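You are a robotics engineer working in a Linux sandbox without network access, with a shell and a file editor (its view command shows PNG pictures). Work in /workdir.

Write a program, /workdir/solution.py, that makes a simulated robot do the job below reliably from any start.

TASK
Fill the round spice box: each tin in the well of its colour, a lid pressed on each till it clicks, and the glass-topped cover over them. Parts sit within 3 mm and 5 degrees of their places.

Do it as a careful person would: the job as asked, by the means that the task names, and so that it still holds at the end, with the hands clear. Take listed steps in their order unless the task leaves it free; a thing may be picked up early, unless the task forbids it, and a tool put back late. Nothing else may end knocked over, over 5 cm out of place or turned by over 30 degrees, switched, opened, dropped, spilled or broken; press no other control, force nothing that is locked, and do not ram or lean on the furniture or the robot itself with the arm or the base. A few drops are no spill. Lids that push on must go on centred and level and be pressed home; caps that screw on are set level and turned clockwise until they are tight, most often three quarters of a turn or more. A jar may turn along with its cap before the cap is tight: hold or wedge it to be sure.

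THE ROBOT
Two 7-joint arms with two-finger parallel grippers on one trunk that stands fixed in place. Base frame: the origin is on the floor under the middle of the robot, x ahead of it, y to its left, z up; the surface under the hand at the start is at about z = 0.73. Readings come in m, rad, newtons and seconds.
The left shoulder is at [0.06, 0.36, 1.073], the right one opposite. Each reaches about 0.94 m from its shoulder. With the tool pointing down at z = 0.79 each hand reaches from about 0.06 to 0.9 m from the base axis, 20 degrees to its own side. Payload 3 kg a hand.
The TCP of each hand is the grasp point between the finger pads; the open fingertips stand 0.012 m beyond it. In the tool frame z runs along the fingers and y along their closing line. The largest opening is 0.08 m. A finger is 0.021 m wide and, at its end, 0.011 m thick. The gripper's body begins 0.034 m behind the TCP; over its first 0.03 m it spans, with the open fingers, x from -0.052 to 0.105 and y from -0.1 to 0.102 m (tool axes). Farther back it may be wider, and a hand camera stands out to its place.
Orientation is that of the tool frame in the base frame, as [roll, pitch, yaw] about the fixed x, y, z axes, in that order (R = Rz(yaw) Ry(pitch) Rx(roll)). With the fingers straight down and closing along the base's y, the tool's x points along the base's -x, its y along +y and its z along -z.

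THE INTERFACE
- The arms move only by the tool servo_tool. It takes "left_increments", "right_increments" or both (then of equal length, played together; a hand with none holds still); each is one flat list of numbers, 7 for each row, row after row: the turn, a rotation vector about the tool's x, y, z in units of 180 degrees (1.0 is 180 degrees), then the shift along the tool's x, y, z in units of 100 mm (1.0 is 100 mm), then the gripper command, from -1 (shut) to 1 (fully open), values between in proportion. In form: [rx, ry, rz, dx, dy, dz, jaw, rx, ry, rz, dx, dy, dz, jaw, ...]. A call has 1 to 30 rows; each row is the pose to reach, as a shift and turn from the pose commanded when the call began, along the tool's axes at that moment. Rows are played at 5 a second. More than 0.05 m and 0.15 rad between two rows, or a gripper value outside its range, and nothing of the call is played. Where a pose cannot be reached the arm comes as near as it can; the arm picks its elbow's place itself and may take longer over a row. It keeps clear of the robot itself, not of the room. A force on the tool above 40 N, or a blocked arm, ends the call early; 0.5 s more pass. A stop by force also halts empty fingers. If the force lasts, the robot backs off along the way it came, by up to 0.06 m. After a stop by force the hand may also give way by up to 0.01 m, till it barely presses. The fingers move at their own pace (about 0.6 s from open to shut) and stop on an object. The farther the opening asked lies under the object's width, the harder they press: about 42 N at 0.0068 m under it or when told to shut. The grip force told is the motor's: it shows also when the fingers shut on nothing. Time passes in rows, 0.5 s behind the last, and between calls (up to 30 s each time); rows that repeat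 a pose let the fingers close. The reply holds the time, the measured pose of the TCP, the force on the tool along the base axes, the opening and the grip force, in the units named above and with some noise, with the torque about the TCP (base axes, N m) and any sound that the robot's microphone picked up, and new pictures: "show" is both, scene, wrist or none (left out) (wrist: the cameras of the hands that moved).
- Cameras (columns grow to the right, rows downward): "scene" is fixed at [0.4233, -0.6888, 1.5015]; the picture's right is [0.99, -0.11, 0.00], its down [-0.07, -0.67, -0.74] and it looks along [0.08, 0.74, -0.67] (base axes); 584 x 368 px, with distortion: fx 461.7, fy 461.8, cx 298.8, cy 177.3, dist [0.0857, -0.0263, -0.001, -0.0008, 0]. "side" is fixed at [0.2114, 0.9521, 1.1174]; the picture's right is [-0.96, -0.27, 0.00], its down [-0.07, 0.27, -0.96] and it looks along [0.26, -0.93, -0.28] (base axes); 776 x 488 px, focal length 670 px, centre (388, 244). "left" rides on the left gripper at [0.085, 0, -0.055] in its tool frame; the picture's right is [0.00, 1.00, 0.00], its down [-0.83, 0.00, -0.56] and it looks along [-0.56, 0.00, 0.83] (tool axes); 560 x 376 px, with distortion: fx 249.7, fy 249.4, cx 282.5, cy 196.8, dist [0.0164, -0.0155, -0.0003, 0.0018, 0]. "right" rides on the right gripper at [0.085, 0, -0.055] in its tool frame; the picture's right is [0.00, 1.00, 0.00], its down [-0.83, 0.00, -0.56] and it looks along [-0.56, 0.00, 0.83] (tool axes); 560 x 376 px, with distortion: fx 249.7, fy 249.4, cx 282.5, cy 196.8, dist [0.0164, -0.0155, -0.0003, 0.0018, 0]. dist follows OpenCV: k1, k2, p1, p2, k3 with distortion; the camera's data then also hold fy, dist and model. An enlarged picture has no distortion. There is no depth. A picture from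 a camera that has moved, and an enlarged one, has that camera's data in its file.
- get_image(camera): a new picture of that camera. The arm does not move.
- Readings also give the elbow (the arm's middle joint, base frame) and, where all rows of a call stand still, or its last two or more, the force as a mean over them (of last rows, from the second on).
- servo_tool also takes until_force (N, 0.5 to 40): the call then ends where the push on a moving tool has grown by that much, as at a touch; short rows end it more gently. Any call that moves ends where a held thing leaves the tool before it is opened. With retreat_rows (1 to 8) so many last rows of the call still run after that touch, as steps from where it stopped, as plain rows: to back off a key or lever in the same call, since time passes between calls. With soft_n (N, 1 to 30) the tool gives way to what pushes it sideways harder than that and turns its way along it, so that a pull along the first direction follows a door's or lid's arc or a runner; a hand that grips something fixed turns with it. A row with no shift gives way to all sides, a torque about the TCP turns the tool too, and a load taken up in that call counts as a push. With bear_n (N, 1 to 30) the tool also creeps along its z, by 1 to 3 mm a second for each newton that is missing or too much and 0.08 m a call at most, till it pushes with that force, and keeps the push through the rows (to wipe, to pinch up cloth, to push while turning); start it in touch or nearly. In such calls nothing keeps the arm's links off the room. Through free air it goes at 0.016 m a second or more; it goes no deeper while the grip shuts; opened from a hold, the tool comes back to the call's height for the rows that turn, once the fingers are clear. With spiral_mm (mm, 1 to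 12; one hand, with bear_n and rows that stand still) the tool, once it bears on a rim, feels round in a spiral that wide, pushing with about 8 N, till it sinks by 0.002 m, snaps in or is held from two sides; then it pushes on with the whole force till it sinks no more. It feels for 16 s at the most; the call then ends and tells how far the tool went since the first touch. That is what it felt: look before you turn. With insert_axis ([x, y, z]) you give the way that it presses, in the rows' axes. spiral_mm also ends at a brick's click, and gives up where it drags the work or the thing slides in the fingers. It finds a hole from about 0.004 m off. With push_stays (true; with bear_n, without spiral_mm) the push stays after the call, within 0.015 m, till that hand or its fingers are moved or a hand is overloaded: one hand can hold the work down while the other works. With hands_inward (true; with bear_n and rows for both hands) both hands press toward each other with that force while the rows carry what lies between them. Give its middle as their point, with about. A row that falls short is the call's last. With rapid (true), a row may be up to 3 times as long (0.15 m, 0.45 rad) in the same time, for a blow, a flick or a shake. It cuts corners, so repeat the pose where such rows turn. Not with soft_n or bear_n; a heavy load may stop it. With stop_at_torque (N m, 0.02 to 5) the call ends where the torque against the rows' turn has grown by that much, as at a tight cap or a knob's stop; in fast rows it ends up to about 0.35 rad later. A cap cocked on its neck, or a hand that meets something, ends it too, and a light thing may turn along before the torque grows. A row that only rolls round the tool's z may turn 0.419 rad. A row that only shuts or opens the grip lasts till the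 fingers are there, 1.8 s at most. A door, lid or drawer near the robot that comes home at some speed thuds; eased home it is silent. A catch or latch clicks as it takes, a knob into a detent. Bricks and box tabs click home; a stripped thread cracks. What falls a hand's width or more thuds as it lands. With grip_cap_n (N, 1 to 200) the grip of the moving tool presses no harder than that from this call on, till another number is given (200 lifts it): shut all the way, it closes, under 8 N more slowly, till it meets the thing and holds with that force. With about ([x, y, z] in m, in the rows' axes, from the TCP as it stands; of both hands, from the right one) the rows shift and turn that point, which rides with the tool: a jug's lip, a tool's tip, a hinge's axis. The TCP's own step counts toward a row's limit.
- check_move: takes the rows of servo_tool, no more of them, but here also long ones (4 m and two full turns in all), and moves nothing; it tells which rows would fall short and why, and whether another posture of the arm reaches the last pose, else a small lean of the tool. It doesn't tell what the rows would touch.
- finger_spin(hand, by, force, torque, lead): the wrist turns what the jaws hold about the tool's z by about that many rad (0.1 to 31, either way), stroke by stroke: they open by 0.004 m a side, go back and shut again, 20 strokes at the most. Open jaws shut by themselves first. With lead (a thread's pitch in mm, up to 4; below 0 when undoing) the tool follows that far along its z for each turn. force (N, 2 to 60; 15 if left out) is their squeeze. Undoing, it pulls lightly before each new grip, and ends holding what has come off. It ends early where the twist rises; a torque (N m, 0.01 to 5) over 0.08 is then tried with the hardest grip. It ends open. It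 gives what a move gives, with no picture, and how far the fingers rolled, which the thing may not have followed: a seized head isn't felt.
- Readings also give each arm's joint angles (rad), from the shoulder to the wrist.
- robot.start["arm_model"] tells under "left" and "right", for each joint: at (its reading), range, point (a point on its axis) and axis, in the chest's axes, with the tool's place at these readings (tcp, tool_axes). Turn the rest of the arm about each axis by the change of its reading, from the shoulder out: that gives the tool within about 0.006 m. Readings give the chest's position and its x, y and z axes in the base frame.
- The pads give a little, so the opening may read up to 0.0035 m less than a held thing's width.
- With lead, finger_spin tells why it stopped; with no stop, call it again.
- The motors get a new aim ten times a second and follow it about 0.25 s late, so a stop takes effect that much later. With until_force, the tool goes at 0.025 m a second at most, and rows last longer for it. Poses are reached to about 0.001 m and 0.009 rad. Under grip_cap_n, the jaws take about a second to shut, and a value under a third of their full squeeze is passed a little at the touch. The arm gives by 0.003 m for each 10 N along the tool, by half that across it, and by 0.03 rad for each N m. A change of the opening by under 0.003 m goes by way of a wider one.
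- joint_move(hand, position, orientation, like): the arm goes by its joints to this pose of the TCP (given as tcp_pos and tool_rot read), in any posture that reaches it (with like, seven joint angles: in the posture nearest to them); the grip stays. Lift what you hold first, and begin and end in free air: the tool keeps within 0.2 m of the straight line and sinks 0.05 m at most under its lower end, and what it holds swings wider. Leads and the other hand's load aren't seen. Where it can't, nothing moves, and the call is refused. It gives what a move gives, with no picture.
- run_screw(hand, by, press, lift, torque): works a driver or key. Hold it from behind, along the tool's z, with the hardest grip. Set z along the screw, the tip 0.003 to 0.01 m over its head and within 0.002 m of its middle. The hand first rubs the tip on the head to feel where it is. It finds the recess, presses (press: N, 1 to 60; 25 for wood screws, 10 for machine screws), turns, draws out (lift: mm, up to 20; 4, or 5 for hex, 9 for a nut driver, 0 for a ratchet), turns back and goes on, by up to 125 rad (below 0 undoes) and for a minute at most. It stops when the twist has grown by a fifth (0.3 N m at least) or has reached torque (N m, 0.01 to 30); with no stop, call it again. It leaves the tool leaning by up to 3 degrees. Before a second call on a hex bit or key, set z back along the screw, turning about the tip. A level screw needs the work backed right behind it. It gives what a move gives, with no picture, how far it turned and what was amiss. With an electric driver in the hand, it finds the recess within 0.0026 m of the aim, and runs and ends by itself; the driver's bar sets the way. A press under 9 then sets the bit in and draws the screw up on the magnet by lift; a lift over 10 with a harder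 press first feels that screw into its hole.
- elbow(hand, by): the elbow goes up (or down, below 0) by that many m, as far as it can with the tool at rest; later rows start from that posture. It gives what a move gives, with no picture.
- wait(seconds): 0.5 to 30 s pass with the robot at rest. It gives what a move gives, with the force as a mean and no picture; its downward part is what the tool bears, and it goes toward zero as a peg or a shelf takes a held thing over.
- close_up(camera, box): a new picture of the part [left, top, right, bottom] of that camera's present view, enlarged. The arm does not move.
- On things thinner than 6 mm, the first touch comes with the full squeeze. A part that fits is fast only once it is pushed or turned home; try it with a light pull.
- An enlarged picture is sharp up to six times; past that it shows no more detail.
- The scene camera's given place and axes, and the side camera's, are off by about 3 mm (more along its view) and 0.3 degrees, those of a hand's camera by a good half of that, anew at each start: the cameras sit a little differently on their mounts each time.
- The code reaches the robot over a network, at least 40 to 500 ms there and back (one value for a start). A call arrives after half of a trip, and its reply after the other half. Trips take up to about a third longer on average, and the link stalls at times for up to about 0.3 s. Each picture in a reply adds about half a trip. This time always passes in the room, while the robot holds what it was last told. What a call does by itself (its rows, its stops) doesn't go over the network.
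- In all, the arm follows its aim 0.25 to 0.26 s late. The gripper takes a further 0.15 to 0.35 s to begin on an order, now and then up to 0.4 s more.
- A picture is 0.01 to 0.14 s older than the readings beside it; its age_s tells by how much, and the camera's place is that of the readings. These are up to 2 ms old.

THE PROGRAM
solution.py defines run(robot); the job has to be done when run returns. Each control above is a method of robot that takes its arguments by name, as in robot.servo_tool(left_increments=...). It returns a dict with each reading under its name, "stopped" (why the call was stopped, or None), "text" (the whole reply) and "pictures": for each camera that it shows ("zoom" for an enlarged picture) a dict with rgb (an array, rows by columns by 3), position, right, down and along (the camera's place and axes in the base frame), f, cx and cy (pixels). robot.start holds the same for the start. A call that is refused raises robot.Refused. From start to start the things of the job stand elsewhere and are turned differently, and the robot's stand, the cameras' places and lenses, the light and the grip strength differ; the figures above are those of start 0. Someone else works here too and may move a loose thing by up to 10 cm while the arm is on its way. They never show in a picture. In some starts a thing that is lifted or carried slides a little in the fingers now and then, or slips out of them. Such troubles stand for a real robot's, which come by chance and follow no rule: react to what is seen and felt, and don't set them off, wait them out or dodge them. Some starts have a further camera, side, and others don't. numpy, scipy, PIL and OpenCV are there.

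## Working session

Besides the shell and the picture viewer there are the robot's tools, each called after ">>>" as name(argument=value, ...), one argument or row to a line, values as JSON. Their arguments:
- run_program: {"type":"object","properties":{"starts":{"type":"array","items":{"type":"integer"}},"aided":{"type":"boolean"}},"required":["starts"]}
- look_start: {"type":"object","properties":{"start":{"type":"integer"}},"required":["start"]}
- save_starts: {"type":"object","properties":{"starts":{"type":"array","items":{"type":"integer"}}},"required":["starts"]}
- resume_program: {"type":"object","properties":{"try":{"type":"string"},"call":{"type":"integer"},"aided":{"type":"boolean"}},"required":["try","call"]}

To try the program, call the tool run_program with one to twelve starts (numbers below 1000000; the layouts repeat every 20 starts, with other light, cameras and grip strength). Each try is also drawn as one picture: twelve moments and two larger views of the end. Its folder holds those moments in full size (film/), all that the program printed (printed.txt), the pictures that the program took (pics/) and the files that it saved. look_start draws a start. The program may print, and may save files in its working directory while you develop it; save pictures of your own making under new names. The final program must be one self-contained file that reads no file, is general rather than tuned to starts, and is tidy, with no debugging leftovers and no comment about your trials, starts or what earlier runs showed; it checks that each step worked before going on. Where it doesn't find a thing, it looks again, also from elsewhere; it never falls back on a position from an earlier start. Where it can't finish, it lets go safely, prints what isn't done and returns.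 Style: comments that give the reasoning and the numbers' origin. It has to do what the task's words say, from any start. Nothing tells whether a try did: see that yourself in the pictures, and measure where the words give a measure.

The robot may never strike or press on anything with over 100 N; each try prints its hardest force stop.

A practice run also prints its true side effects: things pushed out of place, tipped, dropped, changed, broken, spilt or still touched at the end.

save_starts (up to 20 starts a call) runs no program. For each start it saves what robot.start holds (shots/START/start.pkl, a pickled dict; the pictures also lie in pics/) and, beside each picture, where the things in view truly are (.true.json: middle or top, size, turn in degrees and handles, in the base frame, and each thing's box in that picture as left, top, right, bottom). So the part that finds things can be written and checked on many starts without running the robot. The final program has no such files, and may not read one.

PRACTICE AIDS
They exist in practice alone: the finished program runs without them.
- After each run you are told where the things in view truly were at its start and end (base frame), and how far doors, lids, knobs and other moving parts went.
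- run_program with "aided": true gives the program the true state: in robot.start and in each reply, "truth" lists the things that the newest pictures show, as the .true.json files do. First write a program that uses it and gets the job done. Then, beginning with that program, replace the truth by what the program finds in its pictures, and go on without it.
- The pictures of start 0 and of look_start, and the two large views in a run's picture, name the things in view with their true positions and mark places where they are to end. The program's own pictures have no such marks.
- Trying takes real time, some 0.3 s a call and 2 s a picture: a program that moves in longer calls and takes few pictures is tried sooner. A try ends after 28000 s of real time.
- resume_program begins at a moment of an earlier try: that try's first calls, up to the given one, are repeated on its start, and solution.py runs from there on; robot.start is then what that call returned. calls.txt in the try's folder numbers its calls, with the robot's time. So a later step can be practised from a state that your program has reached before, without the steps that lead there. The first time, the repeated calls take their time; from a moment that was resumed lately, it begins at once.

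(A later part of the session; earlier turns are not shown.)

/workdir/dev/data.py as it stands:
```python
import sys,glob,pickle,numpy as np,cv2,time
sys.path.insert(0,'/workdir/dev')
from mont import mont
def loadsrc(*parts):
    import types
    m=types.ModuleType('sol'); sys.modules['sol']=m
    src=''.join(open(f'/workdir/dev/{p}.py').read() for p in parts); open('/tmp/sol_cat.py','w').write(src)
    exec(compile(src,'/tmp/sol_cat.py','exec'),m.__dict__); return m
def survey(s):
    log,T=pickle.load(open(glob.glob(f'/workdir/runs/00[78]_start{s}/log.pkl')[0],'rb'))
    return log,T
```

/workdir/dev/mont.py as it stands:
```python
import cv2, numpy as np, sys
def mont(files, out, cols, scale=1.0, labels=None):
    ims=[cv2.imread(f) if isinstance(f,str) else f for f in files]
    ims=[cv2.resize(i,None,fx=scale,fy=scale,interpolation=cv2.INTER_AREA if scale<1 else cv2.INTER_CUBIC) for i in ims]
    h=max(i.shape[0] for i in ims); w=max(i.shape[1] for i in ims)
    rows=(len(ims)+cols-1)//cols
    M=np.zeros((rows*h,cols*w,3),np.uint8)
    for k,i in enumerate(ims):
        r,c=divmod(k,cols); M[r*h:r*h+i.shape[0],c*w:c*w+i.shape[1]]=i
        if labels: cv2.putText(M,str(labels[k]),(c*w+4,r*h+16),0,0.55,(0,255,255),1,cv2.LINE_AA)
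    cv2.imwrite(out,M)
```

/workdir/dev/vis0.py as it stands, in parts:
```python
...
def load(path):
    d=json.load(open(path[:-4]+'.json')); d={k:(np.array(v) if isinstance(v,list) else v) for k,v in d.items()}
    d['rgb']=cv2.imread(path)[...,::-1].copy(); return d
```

View /workdir/dev/m0.png

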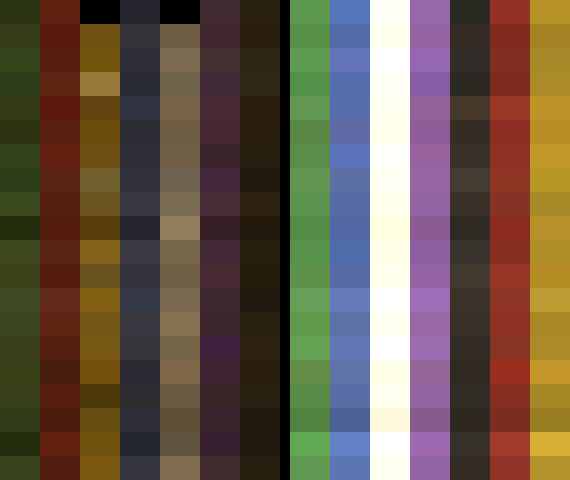

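```bash
cd /workdir/dev; ls ../runs/005_start0 ../runs/005_start0/pics | head -50; cat ../runs/005_start0/calls.txt | head -30; python3 - <<'E'
import pickle,numpy as np
D=pickle.load(open('cols.pkl','rb'))
names=['green','red','yellow','blue','white','purple','black']
def F(X):
    X=np.log(np.array(X)+5); return np.c_[X[:,0]-X[:,1],X[:,2]-X[:,1],X[:,1]]
for n in names:
    X=[D[s,n][0] for s in range(21,41) if D[s,n][1]>3.3]; print(n,len(X),np.median(X,axis=0).round(),F(X).std(0).round(2))
for k in range(7):
    X=[D[s,k] for s in range(21,41)]; print(k,np.median(X,axis=0).round(),F(X).mean(0).round(2),F(X).std(0).round(2))
E
grep -h -i "stopped\|heard" ../runs/00[56]_start0/printed.txt | cut -c1-330 | head -20; df -h /workdir | tail -1
```

```text
../runs/005_start0:
calls.txt
film
film.png
log.pkl
pics
printed.txt
solution.py

../runs/005_start0/pics:
000_left.json
000_left.png
000_right.json
000_right.png
000_scene.json
000_scene.png
000_side.json
000_side.png
066_left.json
066_left.png
067_zoom.json
067_zoom.png
073_left.json
073_left.png
074_zoom.json
074_zoom.png
078_left.json
078_left.png
079_zoom.json
079_zoom.png
080_zoom.json
080_zoom.png
088_left.json
088_left.png
089_zoom.json
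089_zoom.png
090_left.json
090_left.png
091_zoom.json
091_zoom.png
092_zoom.json
092_zoom.png
095_zoom.json
095_zoom.png
098_left.json
098_left.png
099_zoom.json
099_zoom.png
100_zoom.json
100_zoom.png
1 2.6 s servo_tool
2 4.4 s servo_tool
3 5.5 s wait
4 6.8 s wait
5 7.9 s wait
6 9.0 s wait
7 10.0 s servo_tool
8 11.1 s wait
9 12.1 s servo_tool
10 13.2 s wait
11 14.2 s servo_tool
12 15.3 s wait
13 16.3 s servo_tool
14 17.4 s wait
15 18.4 s servo_tool
16 19.7 s wait
17 20.6 s servo_tool
18 21.8 s wait
19 22.8 s servo_tool
20 23.9 s wait
21 25.0 s servo_tool
22 26.1 s wait
23 27.1 s servo_tool
24 28.2 s wait
25 29.2 s servo_tool
26 30.3 s wait
27 31.3 s servo_tool
28 32.4 s wait
29 33.4 s servo_tool
30 34.5 s wait
green 20 [36. 43. 17.] [0.06 0.07 0.12]
red 20 [59. 21. 10.] [0.09 0.04 0.1 ]
yellow 7 [74. 56. 10.] [0.02 0.09 0.15]
blue 20 [32. 32. 38.] [0.03 0.03 0.12]
white 13 [75. 66. 48.] [0.03 0.03 0.08]
purple 20 [44. 27. 33.] [0.05 0.1  0.1 ]
black 20 [28. 21. 11.] [0.03 0.03 0.11]
0 [62. 98. 51.] [-0.44 -0.62  4.64] [0.04 0.03 0.06]
1 [ 61.  75. 113.] [-0.21  0.41  4.38] [0.05 0.03 0.06]
2 [186. 179. 160.] [ 0.03 -0.11  5.23] [0.02 0.02 0.05]
3 [ 99.  67. 108.] [0.36 0.46 4.27] [0.02 0.04 0.05]
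4 [35. 30. 26.] [ 0.11 -0.16  3.6 ] [0.04 0.03 0.1 ]
5 [94. 32. 24.] [ 0.96 -0.28  3.63] [0.06 0.02 0.08]
6 [121.  96.  27.] [ 0.21 -1.15  4.62] [0.02 0.05 0.07]
  stopped: stopped in row 8 (left hand): the force on the tool changed by as much as was asked; the commanded pose now lies on the row's line, as far along as the tool got
time: 82.3 | tcp_pos: [0.453, 0.0778, 0.7815] | tool_rot: [-3.142, 0.0, 3.141] | contact_force: [0.3, -0.6, -0.1] | moment: [0.0, 0.01, -0.02] | gripper_width: 0.0447 | finger_force: 23.1 | stopped in row 8 (left hand): the force on the tool changed by as much as was asked; the commanded pose now lies on the row's line, as far a
  stopped: stopped in row 6 (left hand): the held thing left the tool; the commanded pose is now the measured one
  stopped: stopped in row 4 (left hand): the force on the tool changed by as much as was asked; the commanded pose now lies on the row's line, as far along as the tool got
time: 112.0 | tcp_pos: [0.4532, 0.0776, 0.7981] | tool_rot: [-3.141, 0.001, -3.138] | contact_force: [0.1, 0.3, 0.4] | moment: [0.01, 0.01, 0.03] | gripper_width: 0.0 | finger_force: 30.3 | stopped in row 4 (left hand): the force on the tool changed by as much as was asked; the commanded pose now lies on the row's line, as far a
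  stopped: stopped in row 6 (left hand): the held thing left the tool; the commanded pose is now the measured one
  stopped: stopped in row 5 (left hand): the force on the tool changed by as much as was asked; the commanded pose now lies on the row's line, as far along as the tool got
0.7914 time: 126.0 | tcp_pos: [0.4532, 0.0768, 0.7919] | tool_rot: [3.14, -0.002, 3.14] | contact_force: [-0.4, 2.1, 3.6] | mean force: [0.21, 1.28, 3.36] | moment: [0.02, 0.07, -0.02] | gripper_width: 0.0492 | finger_force: 41.7 | heard: snap
  stopped: stopped in row 8 (right hand): the force on the tool changed by as much as was asked; the commanded pose now lies on the row's line, as far along as the tool got
/dev/vda        252G  1.9G   80G   3% /
```

```bash
cd /workdir/dev; python3 - <<'E'
from data import *
a=pickle.load(open('../runs/005_start0/log.pkl','rb')); b=pickle.load(open('../runs/006_start0/log.pkl','rb'))
if isinstance(a,tuple): a=a[0]; b=b[0]
print([ (i,x[0]) for i,x in enumerate(a)]); print([(i,x[0]) for i,x in enumerate(b)])
sel=[a[1],a[4],a[11],b[1],b[8],b[9],b[11],b[13],b[17]]
mont([x[-1]['rgb'][...,::-1].copy() for x in sel],'m0.png',3,0.85,[f'{x[0]} z{x[-3][2]:.3f}' for x in sel])
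E
```

```text
[(0, 'tin_hi'), (1, 'tin_lo'), (2, 'tin_grip'), (3, 'side'), (4, 'tin_held'), (5, 'tin_held'), (6, 'side'), (7, 'side'), (8, 'tin_in'), (9, 'side'), (10, 'lid_hi'), (11, 'lid_lo'), (12, 'lid_grip'), (13, 'side'), (14, 'lid_held'), (15, 'side'), (16, 'side'), (17, 'side'), (18, 'lid_on'), (19, 'side'), (20, 'side')]
[(0, 'side'), (1, 'lid_held'), (2, 'side'), (3, 'side'), (4, 'side'), (5, 'lid_on'), (6, 'side'), (7, 'cover_hi'), (8, 'cover_hi'), (9, 'cover_lo'), (10, 'side'), (11, 'cover_held'), (12, 'side'), (13, 'cover_held'), (14, 'side'), (15, 'cover_held'), (16, 'side'), (17, 'done')]
```

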